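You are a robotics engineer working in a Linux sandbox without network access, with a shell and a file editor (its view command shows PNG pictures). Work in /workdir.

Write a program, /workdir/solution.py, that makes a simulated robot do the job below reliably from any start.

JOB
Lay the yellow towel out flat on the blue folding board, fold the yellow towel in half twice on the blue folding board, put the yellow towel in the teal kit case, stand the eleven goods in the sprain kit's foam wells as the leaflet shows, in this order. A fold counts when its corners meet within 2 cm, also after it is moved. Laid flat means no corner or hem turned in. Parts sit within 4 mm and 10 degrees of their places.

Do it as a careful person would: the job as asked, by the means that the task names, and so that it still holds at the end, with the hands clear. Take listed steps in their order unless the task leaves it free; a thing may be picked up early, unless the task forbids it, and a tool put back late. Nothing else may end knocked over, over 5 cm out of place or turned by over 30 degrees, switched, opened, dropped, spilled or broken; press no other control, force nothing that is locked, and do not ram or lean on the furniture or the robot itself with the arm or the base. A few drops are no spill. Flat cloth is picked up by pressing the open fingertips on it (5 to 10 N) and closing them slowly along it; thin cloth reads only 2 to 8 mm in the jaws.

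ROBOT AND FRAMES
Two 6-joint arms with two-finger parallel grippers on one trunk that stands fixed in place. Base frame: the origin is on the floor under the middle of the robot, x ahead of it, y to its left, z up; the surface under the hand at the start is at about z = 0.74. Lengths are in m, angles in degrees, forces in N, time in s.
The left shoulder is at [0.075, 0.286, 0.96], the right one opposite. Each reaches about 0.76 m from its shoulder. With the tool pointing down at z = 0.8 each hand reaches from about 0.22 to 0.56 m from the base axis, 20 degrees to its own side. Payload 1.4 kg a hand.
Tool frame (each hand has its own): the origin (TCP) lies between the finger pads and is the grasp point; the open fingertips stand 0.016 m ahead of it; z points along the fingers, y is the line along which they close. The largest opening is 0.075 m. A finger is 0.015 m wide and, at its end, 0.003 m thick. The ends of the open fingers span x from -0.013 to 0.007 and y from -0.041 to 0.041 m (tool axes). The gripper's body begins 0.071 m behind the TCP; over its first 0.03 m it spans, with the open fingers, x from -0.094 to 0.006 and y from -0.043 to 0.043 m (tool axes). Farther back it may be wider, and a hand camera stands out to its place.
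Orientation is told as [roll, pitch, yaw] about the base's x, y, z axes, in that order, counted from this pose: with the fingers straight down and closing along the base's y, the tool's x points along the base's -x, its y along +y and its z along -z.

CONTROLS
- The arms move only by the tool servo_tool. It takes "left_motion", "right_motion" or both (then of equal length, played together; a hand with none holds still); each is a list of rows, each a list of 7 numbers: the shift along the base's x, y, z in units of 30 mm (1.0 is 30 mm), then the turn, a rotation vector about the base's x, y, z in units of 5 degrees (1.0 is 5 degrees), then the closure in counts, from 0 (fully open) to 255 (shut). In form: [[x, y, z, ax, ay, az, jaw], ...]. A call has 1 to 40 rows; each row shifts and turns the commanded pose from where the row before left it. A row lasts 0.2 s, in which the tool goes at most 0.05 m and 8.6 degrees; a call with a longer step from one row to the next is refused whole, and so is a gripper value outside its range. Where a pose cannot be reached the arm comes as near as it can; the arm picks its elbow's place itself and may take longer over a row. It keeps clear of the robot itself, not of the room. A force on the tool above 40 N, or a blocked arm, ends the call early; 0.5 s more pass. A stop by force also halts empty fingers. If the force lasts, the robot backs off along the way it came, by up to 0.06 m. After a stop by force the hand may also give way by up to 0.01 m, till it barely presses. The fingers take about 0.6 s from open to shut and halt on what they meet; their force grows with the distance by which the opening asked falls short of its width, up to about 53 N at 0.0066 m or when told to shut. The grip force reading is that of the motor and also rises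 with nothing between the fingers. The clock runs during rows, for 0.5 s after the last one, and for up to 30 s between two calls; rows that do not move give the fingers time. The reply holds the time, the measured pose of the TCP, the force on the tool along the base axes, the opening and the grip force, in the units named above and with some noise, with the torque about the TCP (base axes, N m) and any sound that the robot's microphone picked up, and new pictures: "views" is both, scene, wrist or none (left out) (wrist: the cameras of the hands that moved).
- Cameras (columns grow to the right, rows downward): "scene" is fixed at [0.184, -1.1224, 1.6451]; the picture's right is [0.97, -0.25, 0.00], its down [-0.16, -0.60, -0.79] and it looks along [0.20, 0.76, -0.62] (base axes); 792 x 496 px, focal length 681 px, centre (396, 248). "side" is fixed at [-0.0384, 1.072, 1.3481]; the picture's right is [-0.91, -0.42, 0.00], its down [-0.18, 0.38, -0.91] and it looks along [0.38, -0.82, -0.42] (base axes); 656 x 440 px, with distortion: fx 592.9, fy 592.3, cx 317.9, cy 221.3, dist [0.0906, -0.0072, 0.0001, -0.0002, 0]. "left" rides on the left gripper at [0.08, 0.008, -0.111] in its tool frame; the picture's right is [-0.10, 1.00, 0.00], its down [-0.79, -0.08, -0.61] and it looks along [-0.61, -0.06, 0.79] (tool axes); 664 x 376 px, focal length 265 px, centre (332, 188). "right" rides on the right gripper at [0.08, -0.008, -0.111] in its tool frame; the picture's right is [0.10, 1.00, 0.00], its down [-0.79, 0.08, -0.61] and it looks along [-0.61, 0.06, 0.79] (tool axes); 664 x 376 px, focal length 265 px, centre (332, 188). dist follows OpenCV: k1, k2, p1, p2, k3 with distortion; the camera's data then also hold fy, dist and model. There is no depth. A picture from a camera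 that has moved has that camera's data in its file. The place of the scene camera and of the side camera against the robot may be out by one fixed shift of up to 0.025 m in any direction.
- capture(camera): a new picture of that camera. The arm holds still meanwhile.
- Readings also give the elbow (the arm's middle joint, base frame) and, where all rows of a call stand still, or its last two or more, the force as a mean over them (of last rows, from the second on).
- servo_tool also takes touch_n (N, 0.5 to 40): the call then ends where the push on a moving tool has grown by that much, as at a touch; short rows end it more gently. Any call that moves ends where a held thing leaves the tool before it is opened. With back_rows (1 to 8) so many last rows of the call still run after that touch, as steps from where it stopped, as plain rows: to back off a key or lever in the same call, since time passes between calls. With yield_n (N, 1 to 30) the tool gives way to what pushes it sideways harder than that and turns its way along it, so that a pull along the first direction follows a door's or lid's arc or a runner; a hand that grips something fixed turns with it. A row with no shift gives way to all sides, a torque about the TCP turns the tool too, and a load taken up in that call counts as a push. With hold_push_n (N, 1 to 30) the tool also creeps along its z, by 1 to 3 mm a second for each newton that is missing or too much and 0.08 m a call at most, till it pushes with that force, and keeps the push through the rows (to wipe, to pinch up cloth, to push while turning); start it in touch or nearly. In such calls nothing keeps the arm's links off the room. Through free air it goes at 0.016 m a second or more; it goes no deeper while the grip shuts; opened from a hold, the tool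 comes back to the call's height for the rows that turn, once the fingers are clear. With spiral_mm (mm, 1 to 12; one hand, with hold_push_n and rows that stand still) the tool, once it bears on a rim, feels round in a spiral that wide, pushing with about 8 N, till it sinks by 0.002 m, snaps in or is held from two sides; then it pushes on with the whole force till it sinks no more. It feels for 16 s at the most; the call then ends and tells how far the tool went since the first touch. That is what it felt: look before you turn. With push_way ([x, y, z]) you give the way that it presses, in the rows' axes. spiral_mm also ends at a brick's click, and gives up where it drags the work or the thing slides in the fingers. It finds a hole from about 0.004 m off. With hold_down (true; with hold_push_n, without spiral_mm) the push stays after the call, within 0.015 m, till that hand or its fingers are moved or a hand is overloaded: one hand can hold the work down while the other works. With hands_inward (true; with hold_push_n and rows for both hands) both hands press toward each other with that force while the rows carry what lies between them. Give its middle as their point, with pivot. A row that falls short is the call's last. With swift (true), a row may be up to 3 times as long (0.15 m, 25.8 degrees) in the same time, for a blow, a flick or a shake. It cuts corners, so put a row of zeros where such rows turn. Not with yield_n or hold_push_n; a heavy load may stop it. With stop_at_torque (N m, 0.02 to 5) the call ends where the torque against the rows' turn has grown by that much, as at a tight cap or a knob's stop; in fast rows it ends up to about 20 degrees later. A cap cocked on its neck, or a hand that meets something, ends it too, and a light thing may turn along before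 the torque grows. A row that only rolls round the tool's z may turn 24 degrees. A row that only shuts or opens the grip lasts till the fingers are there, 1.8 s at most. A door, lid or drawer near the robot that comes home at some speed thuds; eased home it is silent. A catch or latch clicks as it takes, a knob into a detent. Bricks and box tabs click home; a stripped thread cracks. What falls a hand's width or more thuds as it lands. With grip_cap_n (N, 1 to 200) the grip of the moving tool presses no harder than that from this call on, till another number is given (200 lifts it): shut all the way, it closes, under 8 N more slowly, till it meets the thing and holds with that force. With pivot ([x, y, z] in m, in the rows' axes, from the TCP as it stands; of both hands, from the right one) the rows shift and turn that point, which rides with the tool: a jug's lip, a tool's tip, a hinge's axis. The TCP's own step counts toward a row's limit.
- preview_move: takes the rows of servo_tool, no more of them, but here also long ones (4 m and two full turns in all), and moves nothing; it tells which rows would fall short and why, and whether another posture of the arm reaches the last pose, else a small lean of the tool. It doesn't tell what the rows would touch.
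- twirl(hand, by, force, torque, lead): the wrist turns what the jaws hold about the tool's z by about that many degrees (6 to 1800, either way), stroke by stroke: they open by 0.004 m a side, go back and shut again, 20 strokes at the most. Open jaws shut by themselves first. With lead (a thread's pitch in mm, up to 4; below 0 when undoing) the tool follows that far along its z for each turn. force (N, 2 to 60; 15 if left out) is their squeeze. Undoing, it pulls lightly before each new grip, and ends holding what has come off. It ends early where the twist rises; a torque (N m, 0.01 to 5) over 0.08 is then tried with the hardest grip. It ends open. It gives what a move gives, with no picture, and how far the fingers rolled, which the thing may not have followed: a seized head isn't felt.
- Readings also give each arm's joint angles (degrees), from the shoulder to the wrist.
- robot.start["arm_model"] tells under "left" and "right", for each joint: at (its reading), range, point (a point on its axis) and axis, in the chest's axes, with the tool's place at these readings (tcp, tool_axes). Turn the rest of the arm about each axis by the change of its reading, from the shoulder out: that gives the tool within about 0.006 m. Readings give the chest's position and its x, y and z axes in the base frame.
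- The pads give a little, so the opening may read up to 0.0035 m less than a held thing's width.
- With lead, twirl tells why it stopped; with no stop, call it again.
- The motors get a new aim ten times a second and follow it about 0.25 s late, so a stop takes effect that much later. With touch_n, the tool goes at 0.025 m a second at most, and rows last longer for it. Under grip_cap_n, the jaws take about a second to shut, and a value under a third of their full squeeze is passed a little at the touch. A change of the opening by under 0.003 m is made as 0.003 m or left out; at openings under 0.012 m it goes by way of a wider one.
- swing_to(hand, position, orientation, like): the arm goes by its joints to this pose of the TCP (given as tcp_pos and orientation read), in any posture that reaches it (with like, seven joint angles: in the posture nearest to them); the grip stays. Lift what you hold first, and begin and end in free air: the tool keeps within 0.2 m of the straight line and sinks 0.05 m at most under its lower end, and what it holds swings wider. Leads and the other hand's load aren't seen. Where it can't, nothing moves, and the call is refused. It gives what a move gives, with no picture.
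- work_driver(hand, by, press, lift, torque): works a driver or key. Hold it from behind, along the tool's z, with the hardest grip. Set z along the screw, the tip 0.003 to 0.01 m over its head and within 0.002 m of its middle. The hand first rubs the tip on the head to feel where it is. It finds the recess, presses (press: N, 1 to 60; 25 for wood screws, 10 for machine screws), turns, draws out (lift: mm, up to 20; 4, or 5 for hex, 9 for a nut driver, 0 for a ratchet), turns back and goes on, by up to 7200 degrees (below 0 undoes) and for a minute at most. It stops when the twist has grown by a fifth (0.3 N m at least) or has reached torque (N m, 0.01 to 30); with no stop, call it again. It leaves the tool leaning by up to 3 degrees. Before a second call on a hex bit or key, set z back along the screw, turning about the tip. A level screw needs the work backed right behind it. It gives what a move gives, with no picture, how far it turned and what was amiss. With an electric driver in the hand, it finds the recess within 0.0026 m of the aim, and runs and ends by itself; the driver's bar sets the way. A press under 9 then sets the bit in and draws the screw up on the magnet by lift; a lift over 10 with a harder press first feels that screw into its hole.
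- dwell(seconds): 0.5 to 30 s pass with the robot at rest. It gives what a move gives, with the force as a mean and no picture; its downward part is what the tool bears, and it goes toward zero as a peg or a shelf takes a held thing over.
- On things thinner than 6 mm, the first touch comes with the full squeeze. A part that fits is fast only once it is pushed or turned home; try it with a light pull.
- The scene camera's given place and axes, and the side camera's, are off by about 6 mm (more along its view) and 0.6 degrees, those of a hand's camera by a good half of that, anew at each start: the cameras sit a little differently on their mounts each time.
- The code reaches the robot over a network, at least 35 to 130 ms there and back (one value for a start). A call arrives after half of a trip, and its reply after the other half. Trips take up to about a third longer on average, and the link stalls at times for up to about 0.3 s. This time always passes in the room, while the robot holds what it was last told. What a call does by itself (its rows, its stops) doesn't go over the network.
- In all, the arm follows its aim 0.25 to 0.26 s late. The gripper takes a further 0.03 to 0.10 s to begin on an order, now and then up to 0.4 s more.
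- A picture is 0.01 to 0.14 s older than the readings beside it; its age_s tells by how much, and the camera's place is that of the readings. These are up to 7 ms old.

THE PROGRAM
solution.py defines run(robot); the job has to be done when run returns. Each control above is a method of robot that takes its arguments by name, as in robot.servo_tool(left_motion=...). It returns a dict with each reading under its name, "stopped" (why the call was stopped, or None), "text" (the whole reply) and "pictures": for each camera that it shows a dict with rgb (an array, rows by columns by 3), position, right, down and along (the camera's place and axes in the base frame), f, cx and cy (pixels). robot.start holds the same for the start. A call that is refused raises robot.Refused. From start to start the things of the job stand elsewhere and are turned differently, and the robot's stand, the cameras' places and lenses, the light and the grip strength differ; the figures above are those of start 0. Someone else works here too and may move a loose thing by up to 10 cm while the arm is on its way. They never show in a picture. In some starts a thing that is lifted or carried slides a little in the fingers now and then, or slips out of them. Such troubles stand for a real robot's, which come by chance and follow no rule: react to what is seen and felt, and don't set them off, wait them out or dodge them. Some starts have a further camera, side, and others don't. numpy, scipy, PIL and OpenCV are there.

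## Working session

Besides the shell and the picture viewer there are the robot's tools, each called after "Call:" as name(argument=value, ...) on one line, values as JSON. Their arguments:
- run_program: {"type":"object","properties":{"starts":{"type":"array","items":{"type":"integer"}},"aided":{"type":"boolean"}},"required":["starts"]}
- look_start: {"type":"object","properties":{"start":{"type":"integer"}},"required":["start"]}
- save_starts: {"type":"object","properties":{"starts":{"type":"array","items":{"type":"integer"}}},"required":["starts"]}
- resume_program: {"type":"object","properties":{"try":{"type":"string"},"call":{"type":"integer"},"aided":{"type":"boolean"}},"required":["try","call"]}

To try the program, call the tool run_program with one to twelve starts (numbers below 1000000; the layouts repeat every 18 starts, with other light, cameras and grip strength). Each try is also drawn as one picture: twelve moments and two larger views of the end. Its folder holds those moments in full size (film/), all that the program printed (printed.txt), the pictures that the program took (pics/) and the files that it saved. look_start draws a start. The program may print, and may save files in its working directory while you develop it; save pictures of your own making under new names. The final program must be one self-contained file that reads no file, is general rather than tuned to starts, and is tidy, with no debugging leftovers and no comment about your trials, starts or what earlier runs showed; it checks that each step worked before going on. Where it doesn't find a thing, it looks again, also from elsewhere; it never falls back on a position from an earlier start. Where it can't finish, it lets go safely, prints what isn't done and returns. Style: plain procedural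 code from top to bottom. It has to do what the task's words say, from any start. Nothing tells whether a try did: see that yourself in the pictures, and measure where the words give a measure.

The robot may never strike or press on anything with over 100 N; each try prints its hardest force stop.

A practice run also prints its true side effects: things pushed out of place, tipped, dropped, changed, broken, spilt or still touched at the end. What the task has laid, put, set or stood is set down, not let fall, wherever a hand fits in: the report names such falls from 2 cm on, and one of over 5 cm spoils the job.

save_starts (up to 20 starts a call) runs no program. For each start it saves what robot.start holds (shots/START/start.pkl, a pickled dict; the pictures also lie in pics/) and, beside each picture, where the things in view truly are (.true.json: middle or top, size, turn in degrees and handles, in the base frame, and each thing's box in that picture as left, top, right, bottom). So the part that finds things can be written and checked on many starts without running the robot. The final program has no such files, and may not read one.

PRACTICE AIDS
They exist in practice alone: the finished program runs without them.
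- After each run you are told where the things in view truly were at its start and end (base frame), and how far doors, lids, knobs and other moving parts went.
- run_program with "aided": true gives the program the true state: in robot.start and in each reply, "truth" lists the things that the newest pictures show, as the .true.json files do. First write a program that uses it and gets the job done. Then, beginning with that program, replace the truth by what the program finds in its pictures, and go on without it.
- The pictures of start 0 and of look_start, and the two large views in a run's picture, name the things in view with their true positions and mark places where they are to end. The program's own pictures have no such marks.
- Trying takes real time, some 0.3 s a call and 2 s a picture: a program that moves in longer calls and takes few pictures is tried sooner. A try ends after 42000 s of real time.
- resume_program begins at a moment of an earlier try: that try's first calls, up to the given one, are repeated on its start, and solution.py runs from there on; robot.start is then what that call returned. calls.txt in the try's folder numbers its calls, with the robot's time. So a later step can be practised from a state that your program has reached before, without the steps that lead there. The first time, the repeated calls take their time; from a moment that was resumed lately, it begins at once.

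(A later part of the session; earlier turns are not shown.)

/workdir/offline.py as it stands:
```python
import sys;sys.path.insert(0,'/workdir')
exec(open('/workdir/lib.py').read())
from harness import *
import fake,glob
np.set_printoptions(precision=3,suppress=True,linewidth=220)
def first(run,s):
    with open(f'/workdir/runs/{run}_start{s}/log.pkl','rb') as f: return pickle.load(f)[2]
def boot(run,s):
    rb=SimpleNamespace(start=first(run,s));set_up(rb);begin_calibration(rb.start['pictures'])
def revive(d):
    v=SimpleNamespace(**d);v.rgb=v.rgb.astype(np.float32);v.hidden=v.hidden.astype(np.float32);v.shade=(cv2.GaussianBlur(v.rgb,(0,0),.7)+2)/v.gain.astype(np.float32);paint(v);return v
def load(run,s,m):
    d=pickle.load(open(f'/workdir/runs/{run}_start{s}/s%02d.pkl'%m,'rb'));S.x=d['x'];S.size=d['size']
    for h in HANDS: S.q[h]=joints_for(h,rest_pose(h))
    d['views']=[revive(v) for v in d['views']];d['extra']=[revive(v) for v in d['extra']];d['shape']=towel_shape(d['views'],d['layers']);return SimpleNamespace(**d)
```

```bash
cd /workdir && cat src/b_sight.py
```

```text
# ---------------------------------------------------------------------------------------------- pictures

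def sample(image, uv):
    """Bilinear values of an image at pixel positions."""
    flat = (uv.reshape(-1, 2) - 0.5).clip(-9, 9999).astype(np.float32)
    count = len(flat)
    grid = np.resize(flat, (count // 512 + 1, 512, 2)) if count else np.zeros((1, 1, 2), np.float32)
    values = cv2.remap(image.astype(np.float32, copy=False), grid, None, cv2.INTER_LINEAR,
                       borderMode=cv2.BORDER_REPLICATE)
    return values.reshape(-1, *image.shape[2:])[:count].reshape(uv.shape[:-1] + image.shape[2:])


def project(view, points):
    local = (points - view.pose[0]) @ view.pose[1]
    return view.centre + view.f * local[..., :2] / np.maximum(local[..., 2:], 1e-3)


def rays(view, uv):
    return at_height((uv - view.centre) / view.f, 1.0) @ view.pose[1].T


def on_level(view, uv, z):
    """Where the rays through these pixels meet a height."""
    ray = rays(view, uv)
    return view.pose[0] + ray * ((z - view.pose[0][2]) / np.minimum(ray[..., 2], -1e-3))[..., None]


def in_sight(view, uv):
    """Which pixel positions lie in the picture and are not hidden by the camera's own hand."""
    inside = (uv > 1).all(-1) & (uv < 2 * view.centre - 1).all(-1)
    return inside & (sample(view.hidden, uv) == 0)


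def behind_beam(camera, points):
    """Which points the robot's own beam hides from a camera's place."""
    low, high = ((BEAM_MIDDLE + side * BEAM_HALF - camera) / (points - camera + 1e-9) for side in (-1, 1))
    return np.maximum(np.minimum(low, high).max(-1), 0) < np.minimum(np.maximum(low, high).min(-1), 1)


def pixels_of(mask):
    return np.argwhere(mask)[:, ::-1] + 0.5


def grow(mask, pixels):
    disc = cv2.getStructuringElement(cv2.MORPH_ELLIPSE, (2 * abs(pixels) + 1,) * 2)
    return (cv2.dilate if pixels > 0 else cv2.erode)(mask.astype(np.uint8), disc) > 0


def table_colour(view):
    """The colour of the bare table top in a picture."""
    uv = np.mgrid[2:2 * view.centre[0]:4, 2:2 * view.centre[1]:4].reshape(2, -1).T
    xy = on_level(view, uv, TABLE_Z)[:, :2]
    rgb = sample(view.rgb, uv[outside_box(xy - [0.5, 0], [0.3, 0.6]) < 0]) + 2
    rgb = rgb[(np.abs(np.log(rgb / rgb[:, 1:2]) - [0, 0, -0.1]) < [0.16, 1, 0.2]).all(1)]
    if len(rgb) < 50:
        return None
    return np.median(rgb[rgb[:, 1] >= np.percentile(rgb[:, 1], 75)], 0)


def hand_outline(hand, width):
    """The part of a wrist picture that the hand hides at an opening."""
    camera = SimpleNamespace(pose=camera_mount(hand, S.x), f=S.lens[hand][0], centre=S.lens[hand][1])
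    mask = np.zeros((2 * camera.centre[::-1]).astype(int), np.uint8)
    parts = [(FINGER + [0, width / 2, 0]) * [1, side, 1] for side in (1, -1)] + [PALM]
    for part in parts:
        for first in range(0, len(part) - 4, 4):
            cv2.fillConvexPoly(mask, cv2.convexHull(project(camera, part[first:first + 8]).astype(np.int32)), 1)
    return grow(mask, 4 if hand in S.fingers_seen else 12).astype(np.float32)


def paint(view):
    """Sort a view's pixels by their colours."""
    red, green, blue = np.moveaxis(view.shade, 2, 0)
    view.warm, view.cool, view.light = np.log(red / green), np.log(blue / green), green
    warm, cool = view.warm, view.cool
    view.blue = (cool > 0.27) & (warm > -0.33) & (warm < 0) & (green > 0.15) & (green < 0.7)
    view.teal = (warm < -0.3) & (cool > 0.04) & (cool < 0.3) & (green > 0.2)
    view.yellow = (cool < -0.25) & (warm > -0.06) & (warm < 0.2) & (green > 0.1)
    view.bare = (np.abs(warm - 0.02) < 0.13) & (cool > -0.25) & (cool < 0.09) & (green > 0.33)
    view.pale = (np.abs(warm) < 0.12) & (np.abs(cool) < 0.16) & (green > 0.55)
    view.foamy, view.likeness = np.minimum(1.3 * red - 0.3 * green, 0.5), {}


def make_view(camera, picture):
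    """A picture with its camera's pose and its colours taken against the table's."""
    view = SimpleNamespace(camera=camera, f=picture["f"], centre=np.array([picture["cx"], picture["cy"]]))
    view.rgb = picture["rgb"].astype(np.float32)
    if camera in HANDS:
        place, axes = given_pose(picture)
        axes = axes @ S.mount[camera][1].T
        view.q, view.play = inverse(camera, (place - axes @ S.mount[camera][0], axes)), S.play[camera].copy()
        view.hidden = hand_outline(camera, opening(camera))
    else:
        view.hidden = np.zeros(view.rgb.shape[:2], np.float32)
    view.slack = np.zeros(SLACK.size)
    view.pose = camera_pose(view, S.x, view.slack)
    table = table_colour(view)
    if camera not in S.white:
        S.white[camera] = table if table is not None else np.array([190.0, 190.0, 170.0])
    white = S.white[camera]
    exposure = np.clip(table[1] / white[1], 0.7, 1.4) if table is not None else 1.0
    view.shade = (cv2.GaussianBlur(view.rgb, (0, 0), 0.7) + 2) / (white * exposure).astype(np.float32)
    paint(view)
    if camera in HANDS and camera not in S.fingers_seen and opening(camera) > 0.07:
        see_fingers(view)
        view.pose = camera_pose(view, S.x, view.slack)
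    uv = np.mgrid[2:2 * view.centre[0]:4, 2:2 * view.centre[1]:4].T
    beam = grow(behind_beam(view.pose[0], view.pose[0] + 2 * rays(view, uv)), 1).astype(np.float32)
    view.hidden = np.maximum(view.hidden, cv2.resize(beam, view.hidden.shape[::-1]))
    return view


def level_grid(middle, half, step):
    """Points of a level grid; rows run along x and columns along y."""
    x, y = (np.arange(-h, h + step / 2, step) for h in np.broadcast_to(half, 2))
    return np.stack(np.meshgrid(x, y, indexing="ij"), -1) + np.asarray(middle)[:2]


# ------------------------------------------------------------------------------------------- calibration
# One Kalman filter holds the places of the board and the case, each arm's joint errors and camera mount,
# and the scene camera's error. Every picture of the board's or the case's edges refines it.

BOARD, CASE = slice(0, 3), slice(3, 6)
PART = {"left": slice(6, 28), "right": slice(28, 50), "scene": slice(50, 56)}
OFFSET, BACKLASH, DROOP, SHIFT = slice(0, 6), slice(6, 12), 12, slice(13, 16)
MOUNT_TURN, MOUNT_SHIFT = slice(16, 19), slice(19, 22)
ARM_MEAN = np.r_[np.zeros(6), np.array([-0.05, -0.05, 0, -0.2, -0.15, -0.25, 0.6]) * DEG, np.zeros(9)]
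ARM_SPREAD = np.r_[np.array([0.7, 0.7, 0.7, 3.5, 2.5, 4, 0.1, 0.1, 0.15, 0.2, 0.2, 0.2, 0.5]) * DEG,
                   [0.005] * 3, [0.45 * DEG] * 3, [0.004] * 3]
SCENE_SPREAD = np.r_[[0.7 * DEG] * 3, [0.016] * 3]
SLACK = np.r_[np.array([0.1, 0.12, 0.15, 0.25, 0.25, 0.25]) * DEG, [0.0007] * 3]
FINGER = np.array([[x, y, z] for z, low, thick in ((0.016, -0.006, 0.003), (-0.013, -0.026, 0.011),
                                                   (-0.04, -0.07, 0.026), (-0.062, -0.094, 0.028))
                   for x, y in ((0.007, 0), (0.005, thick), (low, 0), (low, 0.003))])
PALM = np.array([[x, y, z] for z, y0 in ((-0.057, 0.036), (-0.072, 0.046), (-0.1, 0.046))
                 for x in (0.006, -0.094) for y in (-y0, y0)])
FINGER_EDGES = np.array([[(-0.023, 0.0002, -0.008), (-0.010, 0.0002, 0.010)],
                         [(0.0058, 0.0008, 0.0156), (0.0058, 0.0022, 0.0156)],
                         [(0.006, 0.0036, 0.013), (0.006, 0.0068, -0.006)]])


def joint_errors(part, q, play):
    droop = part[DROOP] * np.cos(q[..., 1:4].sum(-1, keepdims=True)) * np.eye(6)[3]
    return part[OFFSET] + part[BACKLASH] * play + droop


def real_pose(hand, part, q, play, slack):
    tcp, axes = forward(hand, q + joint_errors(part, q, play) + slack)
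    return tcp + part[SHIFT], axes


def camera_mount(hand, x):
    part = x[PART[hand]]
    return S.mount[hand][0] + part[MOUNT_SHIFT], turn_of(part[MOUNT_TURN]) @ S.mount[hand][1]


def camera_pose(view, x, slack):
    part = x[PART[view.camera]]
    if view.camera not in HANDS:
        place, axes = S.mount[view.camera]
        return place + part[3:], turn_of(part[:3]) @ axes
    tcp, axes = real_pose(view.camera, part, view.q, view.play, slack[:6])
    place, turn = camera_mount(view.camera, x)
    return tcp + axes @ place + slack[6:], axes @ turn


def given_pose(picture):
    axes = Rotation.from_matrix(np.c_[picture["right"], picture["down"], picture["along"]]).as_matrix()
    return np.array(picture["position"]), axes


def rectangle_edges(middle, half, count, extent):
    """Points and outward normals along a rectangle's sides."""
    along = np.linspace(-extent, extent, count)[:, None]
    normals = np.array([[1, 0], [-1, 0], [0, 1], [0, -1]])
    points = [middle + (normal + along * normal[::-1]) * half for normal in normals]
    return np.vstack(points), np.repeat(normals, count, 0)


def well_edges(kind, middle):
    if kind == "box":
        return rectangle_edges(middle, BOX_HALF + WELL_PLAY, 5, 0.7)
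    count = 14 if kind == "vial" else 24
    normals = direction(np.arange(count) * 2 * np.pi / count)
    return middle + normals * (GOODS[kind][0] + WELL_PLAY), normals


def picture_normals(view, points, normals):
    """Pixel positions of points on level edges, and the edges' outward normals in the picture."""
    uv = project(view, points)
    along = unit(project(view, points + 0.001 * np.cross(UP, normals)) - uv)
    across = np.stack([along[:, 1], -along[:, 0]], 1)
    return uv, across * np.sign(((project(view, points + 0.001 * normals) - uv) * across).sum(1))[:, None]


def edge_facing(view, points, normals):
    """Above zero where a level edge's normal points away from the camera."""
    sight = points - view.pose[0]
    return (sight[:, :2] * normals[:, :2]).sum(1) / np.abs(sight[:, 2])


def find_rise(profiles, steps):
    """Place and size of the steepest rise in each profile."""
    slope = profiles[:, 2:] - profiles[:, :-2]
    best, rows = slope[:, 1:-1].argmax(1) + 1, np.arange(len(slope))
    before, peak, after = slope[rows, best - 1], slope[rows, best], slope[rows, best + 1]
    shift = np.clip((before - after) / (2 * (before - 2 * peak + after) - 1e-9), -1, 1)
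    return steps[best + 1] + shift * (steps[1] - steps[0]), peak


def outline_matches(view, frame, x, reach):
    """Pixels where the board's or the case's colour meets the table, each with the nearest model point."""
    half, top, colour = (BOARD_HALF, BOARD_Z, view.blue) if frame is BOARD else (CASE_HALF, RIM_Z, view.teal)
    table = grow(grow(view.bare, -2), 2)
    patches = ndimage.label(~table & (view.hidden == 0))[0]
    within = project(view, at_height(from_frame(x[frame], level_grid((0, 0), 0.8 * half, 0.02)), top))
    within = within[in_sight(view, within) & (sample(colour, within) > 0.5)].astype(int)
    counts = np.bincount(patches[within[:, 1], within[:, 0]], minlength=patches.max() + 1)
    colour = colour & (counts > 0.15 * len(within))[patches]
    border = grow(grow(colour, -1) if frame is BOARD else colour, 3) & ~table & grow(table, 1)
    uv = pixels_of(border & (view.hidden == 0))
    local = to_frame(x[frame], on_level(view, uv, top))
    keep = np.flatnonzero(np.abs(outside_box(local, half)) < reach)
    keep = keep[::len(keep) // 120 + 1]
    uv, local = uv[keep], local[keep]
    side = np.eye(2)[(np.abs(local) - half).argmax(1)]
    normals = side * np.sign(local)
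    local = local * (1 - side) + normals * half
    normals = at_height(normals, 0.0) @ rot_z(x[frame][2]).T
    points = at_height(from_frame(x[frame], local), top)
    points[edge_facing(view, points, normals) < 0, 2] = TABLE_Z + 0.001
    return at_height(local, points[:, 2]), uv, picture_normals(view, points, normals)[1], len(uv)


def rim_matches(view, frame, x, reach):
    """The sharp edges near the board's outline, or near the far side of the case's rim."""
    half, top = (BOARD_HALF, BOARD_Z) if frame is BOARD else (CASE_HALF, RIM_Z)
    local, normals = rectangle_edges(0, half, *((30, 0.96) if frame is BOARD else (16, 0.85)))
    normals = at_height(normals, 0.0) @ rot_z(x[frame][2]).T
    points = at_height(from_frame(x[frame], local), top)
    near = edge_facing(view, points, normals) < 0.03
    points[near, 2] = TABLE_Z + 0.001
    uv, across = picture_normals(view, points, normals)
    steps = np.arange(-reach - 1.5, reach + 1.6, 0.5)
    lines = uv[:, None] + steps[:, None] * across[:, None]
    usable = in_sight(view, lines).all(1) & (sample(view.covered, uv) == 0) & ~(near & (frame is CASE))
    usable &= (sample(view.yellow, lines).max(1) == 0) & (sample(view.pale, lines[:, -1]) > 0.5)
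    usable &= sample(view.pale, lines[:, 0]) < 0.5
    offset, size = find_rise(sample(view.shade[..., 0], lines), steps)
    good = usable & (size > 0.05) & (np.abs(offset) < reach)
    return at_height(local, points[:, 2])[good], (uv + across * offset[:, None])[good], across[good], usable.sum()


def well_matches(view, frame, x, reach, slide=0):
    """The edges of the empty wells, after sliding their pattern by up to `slide` pixels to its best fit."""
    parts = [well_edges(*WELLS[i]) for i in range(len(WELLS)) if i not in S.filled or len(S.filled) == len(WELLS)]
    local, normals = (np.vstack(p) for p in zip(*parts))
    points = at_height(from_frame(x[frame], local), FOAM_Z)
    uv, across = picture_normals(view, points, at_height(normals, 0.0) @ rot_z(x[frame][2]).T)
    clear = sample(view.covered, uv) == 0
    if slide:
        spots = uv[clear] + level_grid((0, 0), slide, 1.5).reshape(-1, 1, 2)
        rise = sample(view.foamy, spots + 2.5 * across[clear]) - sample(view.foamy, spots - 2.5 * across[clear])
        votes = (np.clip(rise, -0.1, 0.1) * in_sight(view, spots)).sum(1)
        uv = uv + level_grid((0, 0), slide, 1.5).reshape(-1, 2)[votes.argmax()]
    steps = np.arange(-reach - 1.5, reach + 1.6, 0.5)
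    lines = uv[:, None] + steps[:, None] * across[:, None]
    profiles = sample(view.foamy, lines)
    usable = clear & in_sight(view, lines).all(1) & (sample(view.yellow, lines).max(1) == 0)
    offset, size = find_rise(profiles, steps)
    good = usable & (size > 0.02) & (np.abs(offset) < reach)
    return at_height(local, FOAM_Z)[good], (uv + across * offset[:, None])[good], across[good], usable.sum()


def silhouette(view, good):
    """The pixels that a good covers, or would cover if nothing stood before it."""
    points = good.foot + outline_points(good.kind) @ good.axes.T
    mask = np.zeros(view.rgb.shape[:2], np.uint8)
    if ((points - view.pose[0]) @ view.pose[1][:, 2]).min() > 0.01:
        cv2.fillConvexPoly(mask, cv2.convexHull((16 * project(view, points) - 8).astype(np.int32)), 1, shift=4)
    return mask > 0


def edge_rows(view, frame, x, matches):
    """Pixel misfits of matched edge points, with their slopes by the thing's place and the camera's motion."""
    local, uv, across, _ = matches
    points = at_height(from_frame(x[frame], local), local[:, 2])
    seen = project(view, points)
    depth = (points - view.pose[0]) @ view.pose[1][:, 2]
    slope = np.c_[across * view.f, -(across * (seen - view.centre)).sum(1)] @ view.pose[1].T / depth[:, None]
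    by_place = np.c_[slope[:, :2], np.cross(points - at_height(x[frame], 0.0), slope)[:, 2]]
    by_camera = -np.c_[np.cross(points - view.pose[0], slope), slope]
    return ((seen - uv) * across).sum(1), by_place, by_camera


def camera_slopes(view, z):
    """How the camera turns and shifts with each entry of the state and the slack."""
    size = len(S.x)
    slopes = np.zeros((6, len(z)))
    for i in [*range(size)[PART[view.camera]], *range(size, len(z))]:
        nudged = z + 1e-5 * (np.arange(len(z)) == i)
        place, axes = camera_pose(view, nudged[:size], nudged[size:])
        turn = axes @ view.pose[1].T
        slopes[:, i] = np.r_[turn[2, 1], turn[0, 2], turn[1, 0], place - view.pose[0]] / 1e-5
    return slopes


def fit_view(view, stages, case_spread, looseness):
    """Fit the state to a picture; gives the new state, its information and the share of edges that agree."""
    size = len(S.x)
    spread = S.cov.copy()
    spread[CASE, CASE] += np.diag(np.square([case_spread, case_spread, 5 * case_spread]))
    prior = np.diag(np.r_[np.zeros(size), (SLACK * looseness) ** -2.0])
    prior[:size, :size] = np.linalg.inv(spread)
    start = np.r_[S.x, np.zeros(SLACK.size)]
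    z = start.copy()
    view.pose = camera_pose(view, z[:size], z[size:])
    for noise, searches in stages:
        matches = [(frame, search(view, frame, z, *limits)) for search, frame, *limits in searches]
        slopes = camera_slopes(view, z)
        for _ in range(3):
            information, pull, agree = prior.copy(), prior @ (start - z), []
            for frame, found in matches:
                misfit, by_place, by_camera = edge_rows(view, frame, z, found)
                rows = by_camera @ slopes
                rows[:, frame] = by_place
                weight = 1 / (1 + (misfit / noise) ** 2) / (2.5 * noise) ** 2
                information += rows.T * weight @ rows
                pull -= rows.T @ (weight * misfit)
                agree.append(((np.abs(misfit) < 0.8).sum(), found[3]))
            z = z + np.linalg.solve(information, pull)
            view.pose = camera_pose(view, z[:size], z[size:])
    return z, information, np.array(agree), (z - start) @ prior @ (z - start)


def outline_stage(reach, noise):
    return noise, [(outline_matches, frame, reach) for frame in (BOARD, CASE)]


def edge_stage(reach, noise, slide=0):
    return noise, [(rim_matches, BOARD, reach), (rim_matches, CASE, reach), (well_matches, CASE, reach, slide)]


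FINE_FIT = [edge_stage(4, 1.5, 9), edge_stage(3, 1), edge_stage(2.5, 0.5), edge_stage(2, 0.4)]
NEAR_FIT = [outline_stage(0.03, 6), outline_stage(0.015, 2), edge_stage(4, 2, 15)] + FINE_FIT
WIDE_FIT = [outline_stage(0.09, 25), outline_stage(0.06, 12), outline_stage(0.04, 6)] + NEAR_FIT


def locate(view):
    """Refine the view's pose and the calibration by the edges in it; tells whether they agreed."""
    size = len(S.x)
    view.located = view.case_seen = False
    view.covered = grow(sum((silhouette(view, good) for good in S.goods), view.hidden) > 0, 5).astype(np.float32)
    tries = [(FINE_FIT, 0.0002, 1)] * (view.camera in S.known)
    tries += [(WIDE_FIT, 0.0002, 1), (NEAR_FIT, 0.003, 1), (WIDE_FIT, 0.03, 1), (WIDE_FIT, 0.0002, 12)]
    for stages, case_spread, looseness in tries:
        z, information, agree, surprise = fit_view(view, stages, case_spread, looseness)
        if agree[:, 0].sum() >= 25 and (agree[:, 0] >= 0.65 * agree[:, 1] - 8).all() and surprise < 45:
            S.x, S.cov = z[:size], np.linalg.inv(information)[:size, :size]
            view.slack, view.located, view.case_seen = z[size:], True, agree[1:, 0].sum() >= 30
            S.known.add(view.camera)
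            break
    view.pose = camera_pose(view, S.x, view.slack)
    return view.located


def finger_pixels(view, x):
    """Points on the fingertips' outlines in a wrist picture, with their outward normals."""
    camera = SimpleNamespace(pose=camera_mount(view.camera, x), f=view.f, centre=view.centre)
    points, normals = [], []
    for side in (1, -1):
        for a, b in project(camera, (FINGER_EDGES + [0, opening(view.camera) / 2, 0]) * [1, side, 1]):
            points.append(np.linspace(a, b, 6))
            normals.append(np.tile(side * unit(b - a)[::-1] * [1, -1], (6, 1)))
    return np.vstack(points), np.vstack(normals)


def see_fingers(view):
    """Refine a hand camera's mount by where the empty fingers show in its picture."""
    bright = np.log(np.minimum(view.shade.max(2), 0.5))
    uv, across = finger_pixels(view, S.x)
    slides = level_grid((0, 0), 15, 1.0).reshape(-1, 1, 2)
    rise = sample(bright, uv + slides + 2 * across) - sample(bright, uv + slides - 2 * across)
    steps = np.arange(-5, 5.1, 0.5)
    uv = uv + slides[np.clip(rise, -0.3, 0.3).sum(1).argmax()]
    offset, size = find_rise(sample(view.shade.max(2), uv[:, None] + steps[:, None] * across[:, None]), steps)
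    seen, good = uv + across * offset[:, None], (size > 0.015) & (np.abs(offset) < 3.5)
    slopes = [finger_pixels(view, S.x + 1e-5 * nudge)[0] for nudge in np.eye(len(S.x))[PART[view.camera]][-6:]]
    uv = finger_pixels(view, S.x)[0]
    rows = np.zeros((len(uv), len(S.x)))
    rows[:, PART[view.camera]][:, -6:] = ((np.array(slopes) - uv) * across).sum(2).T / 1e-5
    misfit, weight = ((seen - uv) * across).sum(1), good / 1.2 ** 2
    for _ in range(4):
        cov = np.linalg.inv(np.linalg.inv(S.cov) + rows.T * weight @ rows)
        change = cov @ rows.T @ (weight * misfit)
        left = misfit - rows @ change
        weight = good / (1 + (left / 0.5) ** 2) / 1.2 ** 2
    if ((np.abs(left) < 0.8) & good).reshape(6, 6).mean(1).min() > 0.6:
        S.x, S.cov = S.x + change, cov
        S.fingers_seen.add(view.camera)
        view.hidden = hand_outline(view.camera, opening(view.camera))


def rough_place(views, half, top, colour, yaws):
    """Slide the outline of the board or the case over the colours seen on the table."""
    step = 0.01
    grid = level_grid((0.5, 0), (0.6, 0.9), step)
    own, bare, dark = np.zeros((3,) + grid.shape[:2], np.float32)
    for view in views:
        uv = project(view, at_height(grid, top))
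        own += sample(getattr(view, colour), uv) * in_sight(view, uv)
        bare += sample(view.pale, uv) * in_sight(view, uv)
        dark += sample((view.light < 0.5) & ~view.blue & ~view.teal & ~view.yellow, uv) * in_sight(view, uv)
        bare += sample(view.blue & (colour != "blue"), uv) * in_sight(view, uv)
    best = (-np.inf,)
    for yaw in yaws:
        local = to_frame(np.array([0, 0, yaw]), level_grid((0, 0), 0.32, step))
        distance = outside_box(local, half)
        inside, around = distance < 0, (distance >= 0) & (distance < 0.04)
        foam = inside & (local[..., 0] > BAY_MIDDLE[0] + BAY_HALF[0]) & (colour == "teal")
        score = cv2.filter2D(own, -1, (inside - 0.7 * foam - around).astype(np.float32))
        score += cv2.filter2D(bare, -1, (0.3 * around - inside).astype(np.float32))
        score += cv2.filter2D(dark, -1, 0.4 * foam.astype(np.float32))
        cell = np.unravel_index(score.argmax(), score.shape)
        best = max(best, (score[cell], *grid[cell], yaw))
    if best[0] < 100:
        raise Stuck("the board or the case is not to be seen")
    return np.array(best[1:])


def begin_calibration(pictures):
    S.mount, S.lens, S.white, S.known, S.fingers_seen, S.filled = {}, {}, {}, set(), set(), set()
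    S.slack, S.goods, S.held = {hand: np.zeros(6) for hand in HANDS}, [], None
    for camera in PART:
        picture = pictures[camera]
        place, axes = given_pose(picture)
        tcp, tool = read_pose(S.reply, camera) if camera in HANDS else (np.zeros(3), np.eye(3))
        S.mount[camera] = tool.T @ (place - tcp), tool.T @ axes
        S.lens[camera] = picture["f"], np.array([picture["cx"], picture["cy"]])
    S.x = np.r_[np.zeros(6), ARM_MEAN, ARM_MEAN, np.zeros(6)]
    root = np.diag(np.r_[[0.05, 0.05, 0.15] * 2, ARM_SPREAD, ARM_SPREAD, SCENE_SPREAD])
    for hand in HANDS:
        root[PART[hand], PART[hand]][SHIFT, OFFSET] = -jacobian(hand, HOME) * ARM_SPREAD[OFFSET]
    S.cov = root @ root.T
    views = [make_view(camera, pictures[camera]) for camera in ("scene", "left", "right")]
    S.x[BOARD] = rough_place(views, BOARD_HALF, BOARD_Z, "blue", np.arange(-40, 41, 5) * DEG)
    S.x[CASE] = rough_place(views, CASE_HALF, FOAM_Z, "teal", np.arange(-180, 180, 5) * DEG)
    for view in views:
        locate(view)
    return views
```

```bash
cd /workdir && cat tmp/h2.py tmp/q1.py tmp/q2.py tmp/p2.py; cat tmp/dry.py
```

```text
import sys;sys.path.insert(0,'/workdir')
from offline import *
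D=pickle.load(open('/workdir/tmp/hems.pkl','rb'))
def crop(o,half=.05,step=.0005,off=.03):
    v=revive(o['view']);z=BOARD_Z+(.009 if o['layers']==2 else .021)
    fr=np.r_[o['point'],o['axis']];g=level_grid((-off,-off),half,step)
    uv=project(v,at_height(from_frame(fr,g),z));lum=sample(v.rgb[...,:2].mean(-1),uv);yel=sample(v.yellow,uv)>.5
    med=np.median(lum[yel]) if yel.any() else 100
    im=np.clip((lum/med-.6)/.55*255,0,255).astype(np.uint8);im=np.dstack([im]*3);im[~in_sight(v,uv)]=(0,0,90)
    for p in o['C']:
        q=(to_frame(fr,p)-g[0,0])/step
        cv2.circle(im,(int(q[1]),int(q[0])),2,(255,0,0) if p[2]-BOARD_Z>.006 else (0,255,0),-1)
    im=im[::-1,::-1].copy();cam=v.pose[0]
    cv2.putText(im,'%s/%d.%d %s'%(o['run'][1:],o['s'],o['m'],(np.r_[to_frame(fr,cam),cam[2]-BOARD_Z]*100).round().astype(int)),(2,196),0,.4,(255,255,0));return im
if __name__=='__main__':
    sel=[o for o in D if o['tag']==sys.argv[1] and o['run'] in sys.argv[2].split(',')][int(sys.argv[3]):][:35]
    tiles=[crop(o) for o in sel];n=7
    while len(tiles)%n: tiles.append(np.zeros_like(tiles[0]))
    cv2.imwrite('/workdir/tmp/a.png',np.vstack([np.hstack(tiles[i:i+n]) for i in range(0,len(tiles),n)])[...,::-1])
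import sys,re,glob,numpy as np
run=sys.argv[1]
f=lambda v:'(%s)'%','.join('%d'%x for x in np.round(v))
for d in sorted(glob.glob(f'/workdir/runs/{run}_start*'),key=lambda s:int(s.split('start')[-1])):
    L=[l.strip() for l in open(d+'/dev.txt')];s=d.split('start')[-1]
    get=lambda l:np.array(eval(re.search(r'\[\[.*\]\]',l)[0]))
    i4=[i for i,l in enumerate(L) if l.startswith('[L4') and '[[' in l]
    if not i4: continue
    i4=i4[-1];i2=[i for i,l in enumerate(L[:i4]) if l.startswith('[L2')][-1];ib=[i for i,l in enumerate(L) if l.startswith('[bay')]
    A,B=get(L[i2]),get(L[i4])
    o=np.argsort(A[:,1]);r=o[:2][np.argsort(A[o[:2],2])];l=o[2:][np.argsort(A[o[2:],2])]
    order=[l[0],l[1],r[1],r[0]]
    out=f'{s:>3} F1 left{f(A[l[1]]-A[l[0]])} right{f(A[r[1]]-A[r[0]])} | F2 '+' '.join(f(B[k]-np.r_[B[l[0],:2],0]) for k in order[1:])
    if ib: C=get(L[ib[-1]]);out+=' | bay '+' '.join(f(C[k]-np.r_[C[l[0],:2],0]) for k in order[1:])
    print(out)
import sys,re,glob,numpy as np
run=sys.argv[1]
f=lambda v:'(%s)'%','.join('%d'%x for x in np.round(v))
R=lambda a:np.array([[np.cos(a),-np.sin(a)],[np.sin(a),np.cos(a)]])
rows=[]
for d in sorted(glob.glob(f'/workdir/runs/{run}_start*'),key=lambda s:int(s.split('start')[-1])):
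    L=[l.strip() for l in open(d+'/dev.txt') if not l.startswith('DEVERR')];s=d.split('start')[-1]
    get=lambda l:np.array(eval(re.search(r'\[\[.*\]\]',l)[0]),float)
    for i in [k for k,l in enumerate(L) if l.startswith('flip 2') and L[k+1].startswith('end')]:
        (h,c,sp,goal),=eval(L[i][7:].replace('array',''))
        j=max(k for k in range(i) if L[k].startswith('before'));B=get(L[j]);A=get([l for l in L[j:i] if l.startswith('after')][0])
        e,ct=L[i+1][4:].split(')] ');(_,tip,g2),=eval(e.replace('array','')+')]');E=np.array(eval(ct));tip=np.array(tip)
        mid=eval(L[i+2][4:]) if L[i+2].startswith('mid') else None
        nx=[x for x in L[i:] if x.startswith('[L')]
        if not nx or '[[' not in nx[0]: continue
        C=get(nx[0])
        o=np.argsort(B[:,1]);r=o[:2][np.argsort(-B[o[:2],1])];l=o[2:][np.argsort(B[o[2:],2])];l0,l1,l2,l3=l[0],l[1],r[0],r[1]
        way=np.arctan2(*(np.array(g2)-c)[::-1]);W=R(way-np.pi/2)  # frame: x far, y onward
        loc=lambda v:np.asarray(v)[:2]@W
        spot=np.array(c)+sp
        pre=lambda k:loc(B[k,:2]-spot)*[1,-1]
        post=lambda k:loc(C[k,:2]-tip[:2])
        aim=loc(g2-tip[:2])-loc(-np.array(sp))*[1,-1]
        M=np.array(mid[0][2]) if mid else E
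        env=lambda X:np.maximum(loc(X[l0]),loc(X[l1]))
        row=dict(est=loc(c)-[max(loc(B[l2])[0],loc(B[l3])[0]),loc(B[l3])[1]],d3=post(l3)-pre(l3),d2=post(l2)-pre(l2),tiperr=-aim,pinch=loc(A[l0]-B[l0]),up=loc(M[l0]-A[l0]),look=(loc(mid[0][1])-env(M)) if mid and mid[0][1] else np.zeros(2),down=loc(E[l0]-M[l0]),goalerr=loc(g2)-env(E),rel=loc(C[l0]-E[l0]))
        rows.append(np.concatenate(list(row.values())))
        print(f'{s:>2} way{np.degrees(way)-90:.0f} sp{f(loc(sp))}',*[k+f(v) for k,v in row.items()],'L3',f(loc(C[l3]-C[l0])),'L2',f(loc(C[l2]-C[l0])),[x for x in L[j:i] if x.startswith('close')][-1][8:])
rows=np.array(rows)
print(*[f'{k}{f(rows.mean(0)[2*i:2*i+2])}±{f(rows.std(0)[2*i:2*i+2])}' for i,k in enumerate(row)])
import sys,re,glob,numpy as np,pickle
f=lambda v:'(%s)'%','.join('%d'%x for x in np.round(v))
for d in sorted(glob.glob(sys.argv[1]+'_start*'),key=lambda s:int(s.split('start')[-1])):
    L=[l.strip() for l in open(d+'/dev.txt') if not l.startswith('DEVERR')];s=d.split('start')[-1]
    for i in [k for k,l in enumerate(L) if l.startswith('flip 1') and L[k+1].startswith('end')]:
        g=eval(L[i][7:].replace('array',''))
        j=max(k for k in range(i) if L[k].startswith('before'))
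        B=np.array(eval(L[j][7:]));A=np.array(eval([l for l in L[j:i] if l.startswith('after')][0][6:]))
        e,ct=L[i+1][4:].split(')] ');e=eval(e.replace('array','')+')]');E=np.array(eval(ct));mid=eval(L[i+2][4:])
        nx=[x for x in L[i:] if x.startswith('[L')];C=np.array(eval(re.search(r'\[\[.*\]\]',nx[0])[0])) if nx and '[[' in nx[0] else None
        o=[]
        for (h,c,sp,goal),(_,tip,g2) in zip(g,e):
            m=np.linalg.norm(B[:,:2]-goal,axis=1).argmin();n=np.linalg.norm(B[:,:2]-c,axis=1).argmin();mm=[x for x in mid if x[0]==h];M=np.array(mm[0][2])
            o.append(f'{h} goal{f(goal-B[m,:2])} pinch{f(A[m,:2]-B[m,:2])} up{f(M[m,:2]-A[m,:2])} look{"".join(f(x[1]-np.array(x[2])[m,:2]) if x[1] else "None" for x in mm)} down{f(E[m,:2]-M[m,:2])} err{f(np.array(g2)-E[m,:2])}'+(f' rel{f(C[m,:2]-E[m,:2])} TOP{f(C[n]-C[m])}' if C is not None else ''))
        print(s,' | '.join(o))
import sys,os,numpy as np,cv2,time;sys.path.insert(0,'/workdir')
import fake
for s in map(int,sys.argv[1:]):
    os.makedirs(f'/workdir/tmp/runs/000_start{s}',exist_ok=True);os.chdir(f'/workdir/tmp/runs/000_start{s}')
    M={'__name__':'m'};exec(compile(open('/workdir/solution.py').read(),'solution.py','exec'),M);S=M['S'];G={'n':0};A=np.array;M['TOWEL_TIME']=700;M['stand_goods']=lambda:0;M['make_view_']=M['make_view']
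    def look(cam):
        if cam=='scene': return
        if 'poly' not in G: G['poly']=S.x[:2]+.09*M['direction'](np.arange(7)*.9)
        v=M['SimpleNamespace'](camera=cam,f=S.lens[cam][0],centre=S.lens[cam][1],located=1,case_seen=1);tcp,ax=M['tool_pose'](cam);pl,tu=M['camera_mount'](cam,S.x);v.pose=(tcp+ax@pl,ax@tu)
        v.hidden=M['hand_outline'](cam,M['opening'](cam));uv=np.stack(np.meshgrid(np.arange(664)+.5,np.arange(376)+.5),-1);xy=M['on_level'](v,uv,.748)[...,:2]
        p=G['poly'];v.yellow=(M['cross'](np.roll(p,-1,0)-p,xy[...,None,:]-p)>0).all(-1);v.blue=v.teal=v.pale=~v.yellow;v.rgb=np.stack([v.yellow*200.]*3,-1);v.shade=v.rgb+1;M['DEV'].view=v;return v
    M['look']=look;lay=M['lay_out']
    def lay_out(ends,hd,way,length,*a,**k):
        r=lay(ends,hd,way,length,*a,**k)
        if len(ends)==1: e=ends['left'];G['poly']=e+A([[0,0],[-.06,-.29],[0,-.35],[.06,-.29]])
        elif way>1: r_,l=ends['right'],ends['left'];G['poly']=A([r_,r_+[.17,.17],l])
        else:
            G['n']+=1;r_=ends['right'];w,d=(.27,.3) if s%2 else (.3,.27);G['poly']=r_+[.031,-.017]+A([[-d,0],[0,0],[0,w],[-d,w]])
            if G['n']==1: p=G['poly'];G['poly']=A([p[0],p[1]-[.05,0],p[1]+[0,.05],p[2],p[3]])
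        return r
    M['lay_out']=lay_out
    def wrapf(name,f):
        old=M[name]
        def new(sh):
            fake.THICK[0]=.014;r=old(sh);G['poly']=f(G['poly'].copy());return r
        M[name]=new
    def f1(p): p[[0,3]]=(p[[0,3]]+p[[1,2]])/2;return p
    def f2(p): p[[0,1]]=(p[[0,1]]+p[[3,2]])/2;return p
    def f3(p): return p-p.mean(0)+M['from_frame'](S.x[M['CASE']],M['BAY_MIDDLE'])
    wrapf('first_fold',f1);wrapf('second_fold',f2);M['watch']=lambda *a:0
    for nm,ff in (('drag',f3),('carry_hem',lambda p:p-p.mean(0)+S.x[:2]+[.01,.03])):
        def mk(old,ff):
            def new(*a): r=old(*a);G['poly']=ff(G['poly'].copy());return r
            return new
        if nm in M: M[nm]=mk(M[nm],ff)
    if 'drag' not in M: wrapf('put_in_case',f3)
    M['true_towel']=lambda:{'own_corners':np.zeros((4,3)).tolist(),'lies_open':0}
    t0=time.time();M['run'](fake.Fake(s));t=open('dev.txt').read();print(s,round(S.reply['clock']),round(time.time()-t0),' '.join(l.split()[0] if l.startswith('[') else l[:90] if not l.startswith('close') else ''.join(l.split()[3::5]) for l in t.split('\n') if l.startswith(('[','MISSED','DONE','close','DEVERR'))),t[-500:] if 'Error' in t else '')
```

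```bash
cd /workdir; python tmp/q2.py runs/026 2>/dev/null | cut -c1-260; python tmp/q2.py 026 | cut -c1-260; python tmp/p2.py runs/026 | cut -c1-300; python tmp/q1.py 026; cat tmp/q4.py
```

```text
12 way1 sp(-54,50) est(4,3) d3(9,-6) d2(5,11) tiperr(1,-2) pinch(4,-11) up(0,0) look(-2,2) down(4,6) goalerr(-6,-4) rel(1,-1) L3 (-6,-5) L2 (-2,8) 7.8 t9 s-14,0 z3
14 way3 sp(-54,40) est(1,10) d3(0,-15) d2(-3,9) tiperr(0,-1) pinch(4,-8) up(0,0) look(5,12) down(-1,6) goalerr(5,5) rel(1,0) L3 (-16,7) L2 (2,14) 7.6 t21 s-8,-4 z2
15 way-2 sp(-51,48) est(7,8) d3(3,-7) d2(9,12) tiperr(2,-5) pinch(2,-9) up(0,0) look(4,6) down(2,-2) goalerr(0,8) rel(1,-2) L3 (-5,10) L2 (11,22) 7.5 t14 s-12,-2 z3
16 way-10 sp(-56,43) est(0,11) d3(-3,-3) d2(-4,21) tiperr(1,-1) pinch(3,-9) up(0,0) look(9,8) down(0,0) goalerr(5,7) rel(0,0) L3 (-10,20) L2 (10,30) 8.0 t14 s-15,0 z3
17 way4 sp(-53,44) est(6,8) d3(-8,1) d2(-6,26) tiperr(1,-3) pinch(4,-7) up(0,0) look(-2,1) down(1,1) goalerr(-4,1) rel(0,0) L3 (-20,10) L2 (0,29) 6.8 t16 s-8,-3 z4
19 way-2 sp(-57,51) est(0,3) d3(1,1) d2(-1,20) tiperr(2,-3) pinch(2,-10) up(0,0) look(4,1) down(1,0) goalerr(3,1) rel(0,-1) L3 (-8,7) L2 (7,18) 7.5 t14 s-13,0 z2
23 way-8 sp(-54,47) est(-2,1) d3(0,-5) d2(-2,17) tiperr(1,-2) pinch(1,-9) up(0,0) look(-1,3) down(0,1) goalerr(-1,3) rel(0,0) L3 (-5,3) L2 (-1,9) 7.0 t16 s-10,-2 z5
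24 way3 sp(-54,49) est(2,3) d3(2,-6) d2(-5,17) tiperr(-3,-3) pinch(3,-12) up(1,0) look(1,1) down(1,5) goalerr(-1,-4) rel(1,-2) L3 (-13,-1) L2 (-3,13) 8.0 t21 s-15,-1 z2
27 way-1 sp(-54,51) est(4,2) d3(-1,-7) d2(-8,22) tiperr(-1,-1) pinch(4,-11) up(0,0) look(8,-1) down(5,3) goalerr(2,-3) rel(1,-2) L3 (-12,-1) L2 (-6,15) 8.0 t18 s-12,-2 z3
28 way0 sp(-53,51) est(2,4) d3(2,-9) d2(2,10) tiperr(1,-2) pinch(2,-8) up(0,0) look(1,3) down(0,-2) goalerr(0,6) rel(1,-3) L3 (-12,12) L2 (0,21) 8.2 t9 s-11,0 z3
29 way-2 sp(-56,51) est(0,4) d3(3,-14) d2(-1,9) tiperr(1,-4) pinch(1,-7) up(0,0) look(4,5) down(1,3) goalerr(3,3) rel(0,0) L3 (-7,-4) L2 (3,7) 9.4 t9 s-13,2 z0
31 way1 sp(-55,49) est(4,6) d3(7,-14) d2(7,-2) tiperr(-2,-5) pinch(3,-8) up(0,-1) look(3,4) down(1,-2) goalerr(2,7) rel(3,-7) L3 (-13,6) L2 (0,5) 7.6 t23 s-10,-2 z3
est(2,5)±(3,3) d3(1,-7)±(4,5) d2(-1,14)±(5,7) tiperr(0,-3)±(2,1) pinch(3,-9)±(1,2) up(0,0)±(0,0) look(3,4)±(3,3) down(1,2)±(2,3) goalerr(1,3)±(3,4) rel(1,-2)±(1,2)
12 r goal(4,1) pinch(-5,-3) up(0,0) look(4,4) down(-3,1) err(9,3) rel(-5,1) TOP(8,4,2) | l goal(1,1) pinch(-3,2) up(2,-1) look(1,2) down(0,2) err(1,-1) rel(-11,1) TOP(3,3,5)
14 r goal(5,-2) pinch(0,-1) up(0,0) look(1,17) down(2,1) err(-1,-2) rel(-5,0) TOP(19,18,14) | l goal(-2,3) pinch(-6,6) up(0,0) look(0,1) down(4,-4) err(-3,4) rel(-7,5) TOP(0,7,18)
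15 r goal(-2,3) pinch(-5,-4) up(0,0) look(4,24) down(3,3) err(1,4) rel(-6,0) TOP(16,16,14) | l goal(-3,9) pinch(0,1) up(1,0) look(-3,6) down(-1,1) err(-2,6) rel(-3,1) TOP(-2,12,19)
15 r goal(5,1) pinch(-2,-1) up(0,0) look(11,13) down(-4,5) err(14,-3) rel(-3,-3) TOP(11,6,15) | l goal(6,5) pinch(-7,2) up(0,0) look(4,3) down(4,0) err(0,3) rel(3,0) TOP(6,4,15)
16 r goal(2,3) pinch(-7,-2) up(0,-1) look(8,29) down(0,1) err(6,6) rel(0,0) TOP(23,9,12) | l goal(3,3) pinch(-4,2) up(1,0) look(1,2) down(1,-1) err(1,3) rel(0,0) TOP(6,4,19)
17 r goal(3,1) pinch(-1,-1) up(0,0) lookNone down(2,1) err(2,1) rel(-1,1) TOP(17,8,13) | l goal(2,3) pinch(-4,2) up(1,0) look(2,2) down(1,0) err(2,1) rel(-8,2) TOP(12,5,5)
19 r goal(4,0) pinch(-9,-4) up(0,0) look(4,2) down(3,6) err(1,-2) rel(-7,-4) TOP(17,6,7) | l goal(3,0) pinch(-5,0) up(1,0) look(3,-1) down(5,0) err(-1,-1) rel(0,0) TOP(3,3,15)
23 r goal(0,1) pinch(-4,-4) up(0,0) look(-2,3) down(-1,0) err(1,5) rel(0,0) TOP(7,16,2) | l goal(-4,1) pinch(0,0) up(0,0) look(-1,0) down(2,-1) err(-4,1) rel(-1,0) TOP(-8,10,8)
23 r goal(-1,1) pinch(-7,-5) up(0,0) look(-1,1) down(-4,0) err(6,7) rel(1,1) TOP(9,16,-1) | l goal(-2,3) pinch(0,2) up(1,0) look(-3,0) down(7,0) err(-10,1) rel(0,0) TOP(-4,8,15)
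24 r goal(-3,0) pinch(-5,-8) up(0,0) look(-3,18) down(5,9) err(-7,-1) rel(-7,-8) TOP(8,15,17) | l goal(-1,3) pinch(-9,10) up(0,-1) look(1,1) down(2,0) err(-1,1) rel(0,0) TOP(-2,10,19)
24 r goal(5,0) pinch(-3,-1) up(0,0) look(6,26) down(-2,-1) err(9,2) rel(-1,2) TOP(17,9,8) | l goal(5,4) pinch(-3,1) up(1,-1) look(4,5) down(-1,-2) err(5,6) rel(3,4) TOP(7,8,6)
27 r goal(7,1) pinch(-7,-5) up(0,0) look(9,12) down(-1,1) err(11,5) rel(0,-1) TOP(13,13,10) | l goal(8,3) pinch(-3,-1) up(2,-1) look(6,1) down(-7,0) err(14,2) rel(7,1) TOP(4,6,7)
28 r goal(3,-1) pinch(-1,-2) up(0,0) look(3,23) down(0,4) err(3,-3) rel(-1,-4) TOP(12,10,6) | l goal(-1,0) pinch(0,2) up(0,0) look(1,2) down(4,1) err(-4,0) rel(-1,0) TOP(-2,10,12)
29 r goal(0,5) pinch(-5,-3) up(0,0) look(2,19) down(2,4) err(0,5) rel(-8,-3) TOP(14,11,14) | l goal(0,5) pinch(-4,4) up(0,0) look(-3,3) down(4,-2) err(-5,4) rel(0,1) TOP(0,5,16)
31 r goal(-2,2) pinch(-2,-3) up(0,0) look(1,14) down(1,0) err(0,5) rel(-5,-1) TOP(13,13,12) | l goal(-3,0) pinch(0,0) up(1,0) look(-1,2) down(10,-1) err(-12,3) rel(-6,2) TOP(-1,6,15)
 12 F1 left(3,3,5) right(8,4,2) | F2 (2,3,8) (-2,8,23) (-6,-5,22) | bay (4,2,6) (-1,7,20) (-4,-7,19)
 14 F1 left(0,7,18) right(19,18,14) | F2 (0,10,13) (1,14,19) (-16,6,29) | bay (-5,-9,11) (-5,-10,17) (-21,-15,25)
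 15 F1 left(6,4,15) right(11,6,15) | F2 (10,4,10) (12,22,19) (-5,10,22) | bay (12,3,6) (15,20,12) (5,6,18)
 16 F1 left(6,4,19) right(23,9,12) | F2 (10,5,7) (15,28,12) (-7,21,18) | bay (9,2,5) (13,23,10) (-2,10,18)
 17 F1 left(12,5,5) right(17,8,13) | F2 (13,5,3) (-2,29,12) (-21,9,36) | bay (16,-1,1) (5,24,10) (-13,10,18)
 19 F1 left(3,3,15) right(17,6,7) | F2 (5,4,10) (8,18,20) (-8,7,21) | bay (5,2,7) (6,19,16) (-2,5,18)
 23 F1 left(-4,8,15) right(-9,-16,1) | F2 (-1,8,11) (-5,4,25) (0,9,21) | bay (-1,3,10) (3,-8,21) (2,2,20)
 24 F1 left(7,8,6) right(17,9,8) | F2 (8,7,11) (-4,13,18) (-13,-2,22) | bay (11,0,7) (0,7,13) (-4,-8,19)
 27 F1 left(4,6,7) right(13,13,10) | F2 (6,6,9) (-6,15,19) (-12,-1,27) | bay (10,-1,6) (-1,6,15) (-4,-9,24)
 28 F1 left(-2,10,12) right(12,10,6) | F2 (0,9,8) (0,21,18) (-12,12,21) | bay (-5,-5,7) (-2,10,15) (-7,-1,18)
 29 F1 left(0,5,16) right(14,11,14) | F2 (2,7,16) (3,7,22) (-7,-4,26) | bay (5,-4,12) (7,-4,18) (2,-13,23)
 31 F1 left(-1,6,15) right(13,13,12) | F2 (0,7,14) (0,5,19) (-13,6,27) | bay (0,-4,10) (-1,-3,16) (-12,-4,25)
import sys;sys.path.insert(0,'/workdir')
from offline import *
import re
run=sys.argv[1]
f=lambda v:'(%s)'%','.join('%d'%x for x in np.round(v))
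get=lambda l:np.array(eval(re.search(r'\[\[.*\]\]',l)[0]),float)
data={}
tiles=[]
for dd in sorted(glob.glob(f'/workdir/runs/{run}_start*'),key=lambda s:int(s.split('start')[-1])):
    s=int(dd.split('start')[-1]);boot(run,s)
    L=[l.strip() for l in open(dd+'/dev.txt') if not l.startswith('DEVERR')]
    for i in [k for k,l in enumerate(L) if l.startswith('flip') and L[k+1].startswith('end')]:
        layers=int(L[i][5]);g=eval(L[i][7:].replace('array',''))
        m=int(re.match(r'\[\w+ m(\d+)',[l for l in L[:i] if l.startswith('[L')][-1])[1])
        d=pickle.load(open(dd+'/e%02d.pkl'%m,'rb'));S.x=d['x']
        j=max(k for k in range(i) if L[k].startswith('before'));B=get(L[j])
        e,ct=L[i+1][4:].split(')] ');e=eval(e.replace('array','')+')]');E=np.array(eval(ct))
        C=get([x for x in L[i:] if x.startswith('[L')][0])
        for (h,c,sp,goal),(_,tip,g2),vd in zip(g,e,d['views'][1:]):
            v=revive(vd);H=v.camera;tcp,axes=d['tools'][H];place,turn=camera_mount(H,S.x);v.pose=(tcp+axes@place,axes@turn)
            g2=np.array(g2)/1000
            way=heading_of(g2-np.array(c)/1000) if layers==2 else heading_of(sum(np.array(x[3])-np.array(x[1]) for x in g))
            fr=np.r_[g2,way];z=BOARD_Z+(.004 if layers==1 else .009)
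            loc=level_grid((0,0),.04,.0005);pts=at_height(from_frame(fr,loc),z);uv=project(v,pts)
            yel=(sample(v.yellow,uv)>.5);seen=in_sight(v,uv)
            im=sample(v.rgb,uv).astype(np.uint8)[::-1,::-1].copy();im[~seen[::-1,::-1]]//=2
            # onward extent of the yellow, in a band just inside the corner
            inn={('right',1):1,('left',1):-1,('left',2):1}[{'r':'right','l':'left'}[h[0]],layers] if False else (-1 if (h[0]=='l' and layers==1) else 1)
            data.setdefault((h,layers),[])
            mm=np.linalg.norm(B[:,:2]-goal,axis=1).argmin();n=np.linalg.norm(B[:,:2]-c,axis=1).argmin()
            cv2.circle(im,(80,80),2,(255,0,0),-1);t=to_frame(fr,np.array(tip)/1000)/.0005;cv2.circle(im,(int(80-t[1]),int(80-t[0])),2,(0,255,0),-1)
            cv2.putText(im,'%d %s%d %s'%(s,h[0],layers,f((C[n]-C[mm])[:2])),(2,12),0,.4,(255,80,80));tiles.append((h[0],layers,im))
tiles=[t[2] for t in sorted(tiles,key=lambda t:t[:2])];n=8
while len(tiles)%n: tiles.append(np.zeros_like(tiles[0]))
cv2.imwrite('/workdir/tmp/a.png',np.vstack([np.hstack(tiles[i:i+n]) for i in range(0,len(tiles),n)])[...,::-1])
```

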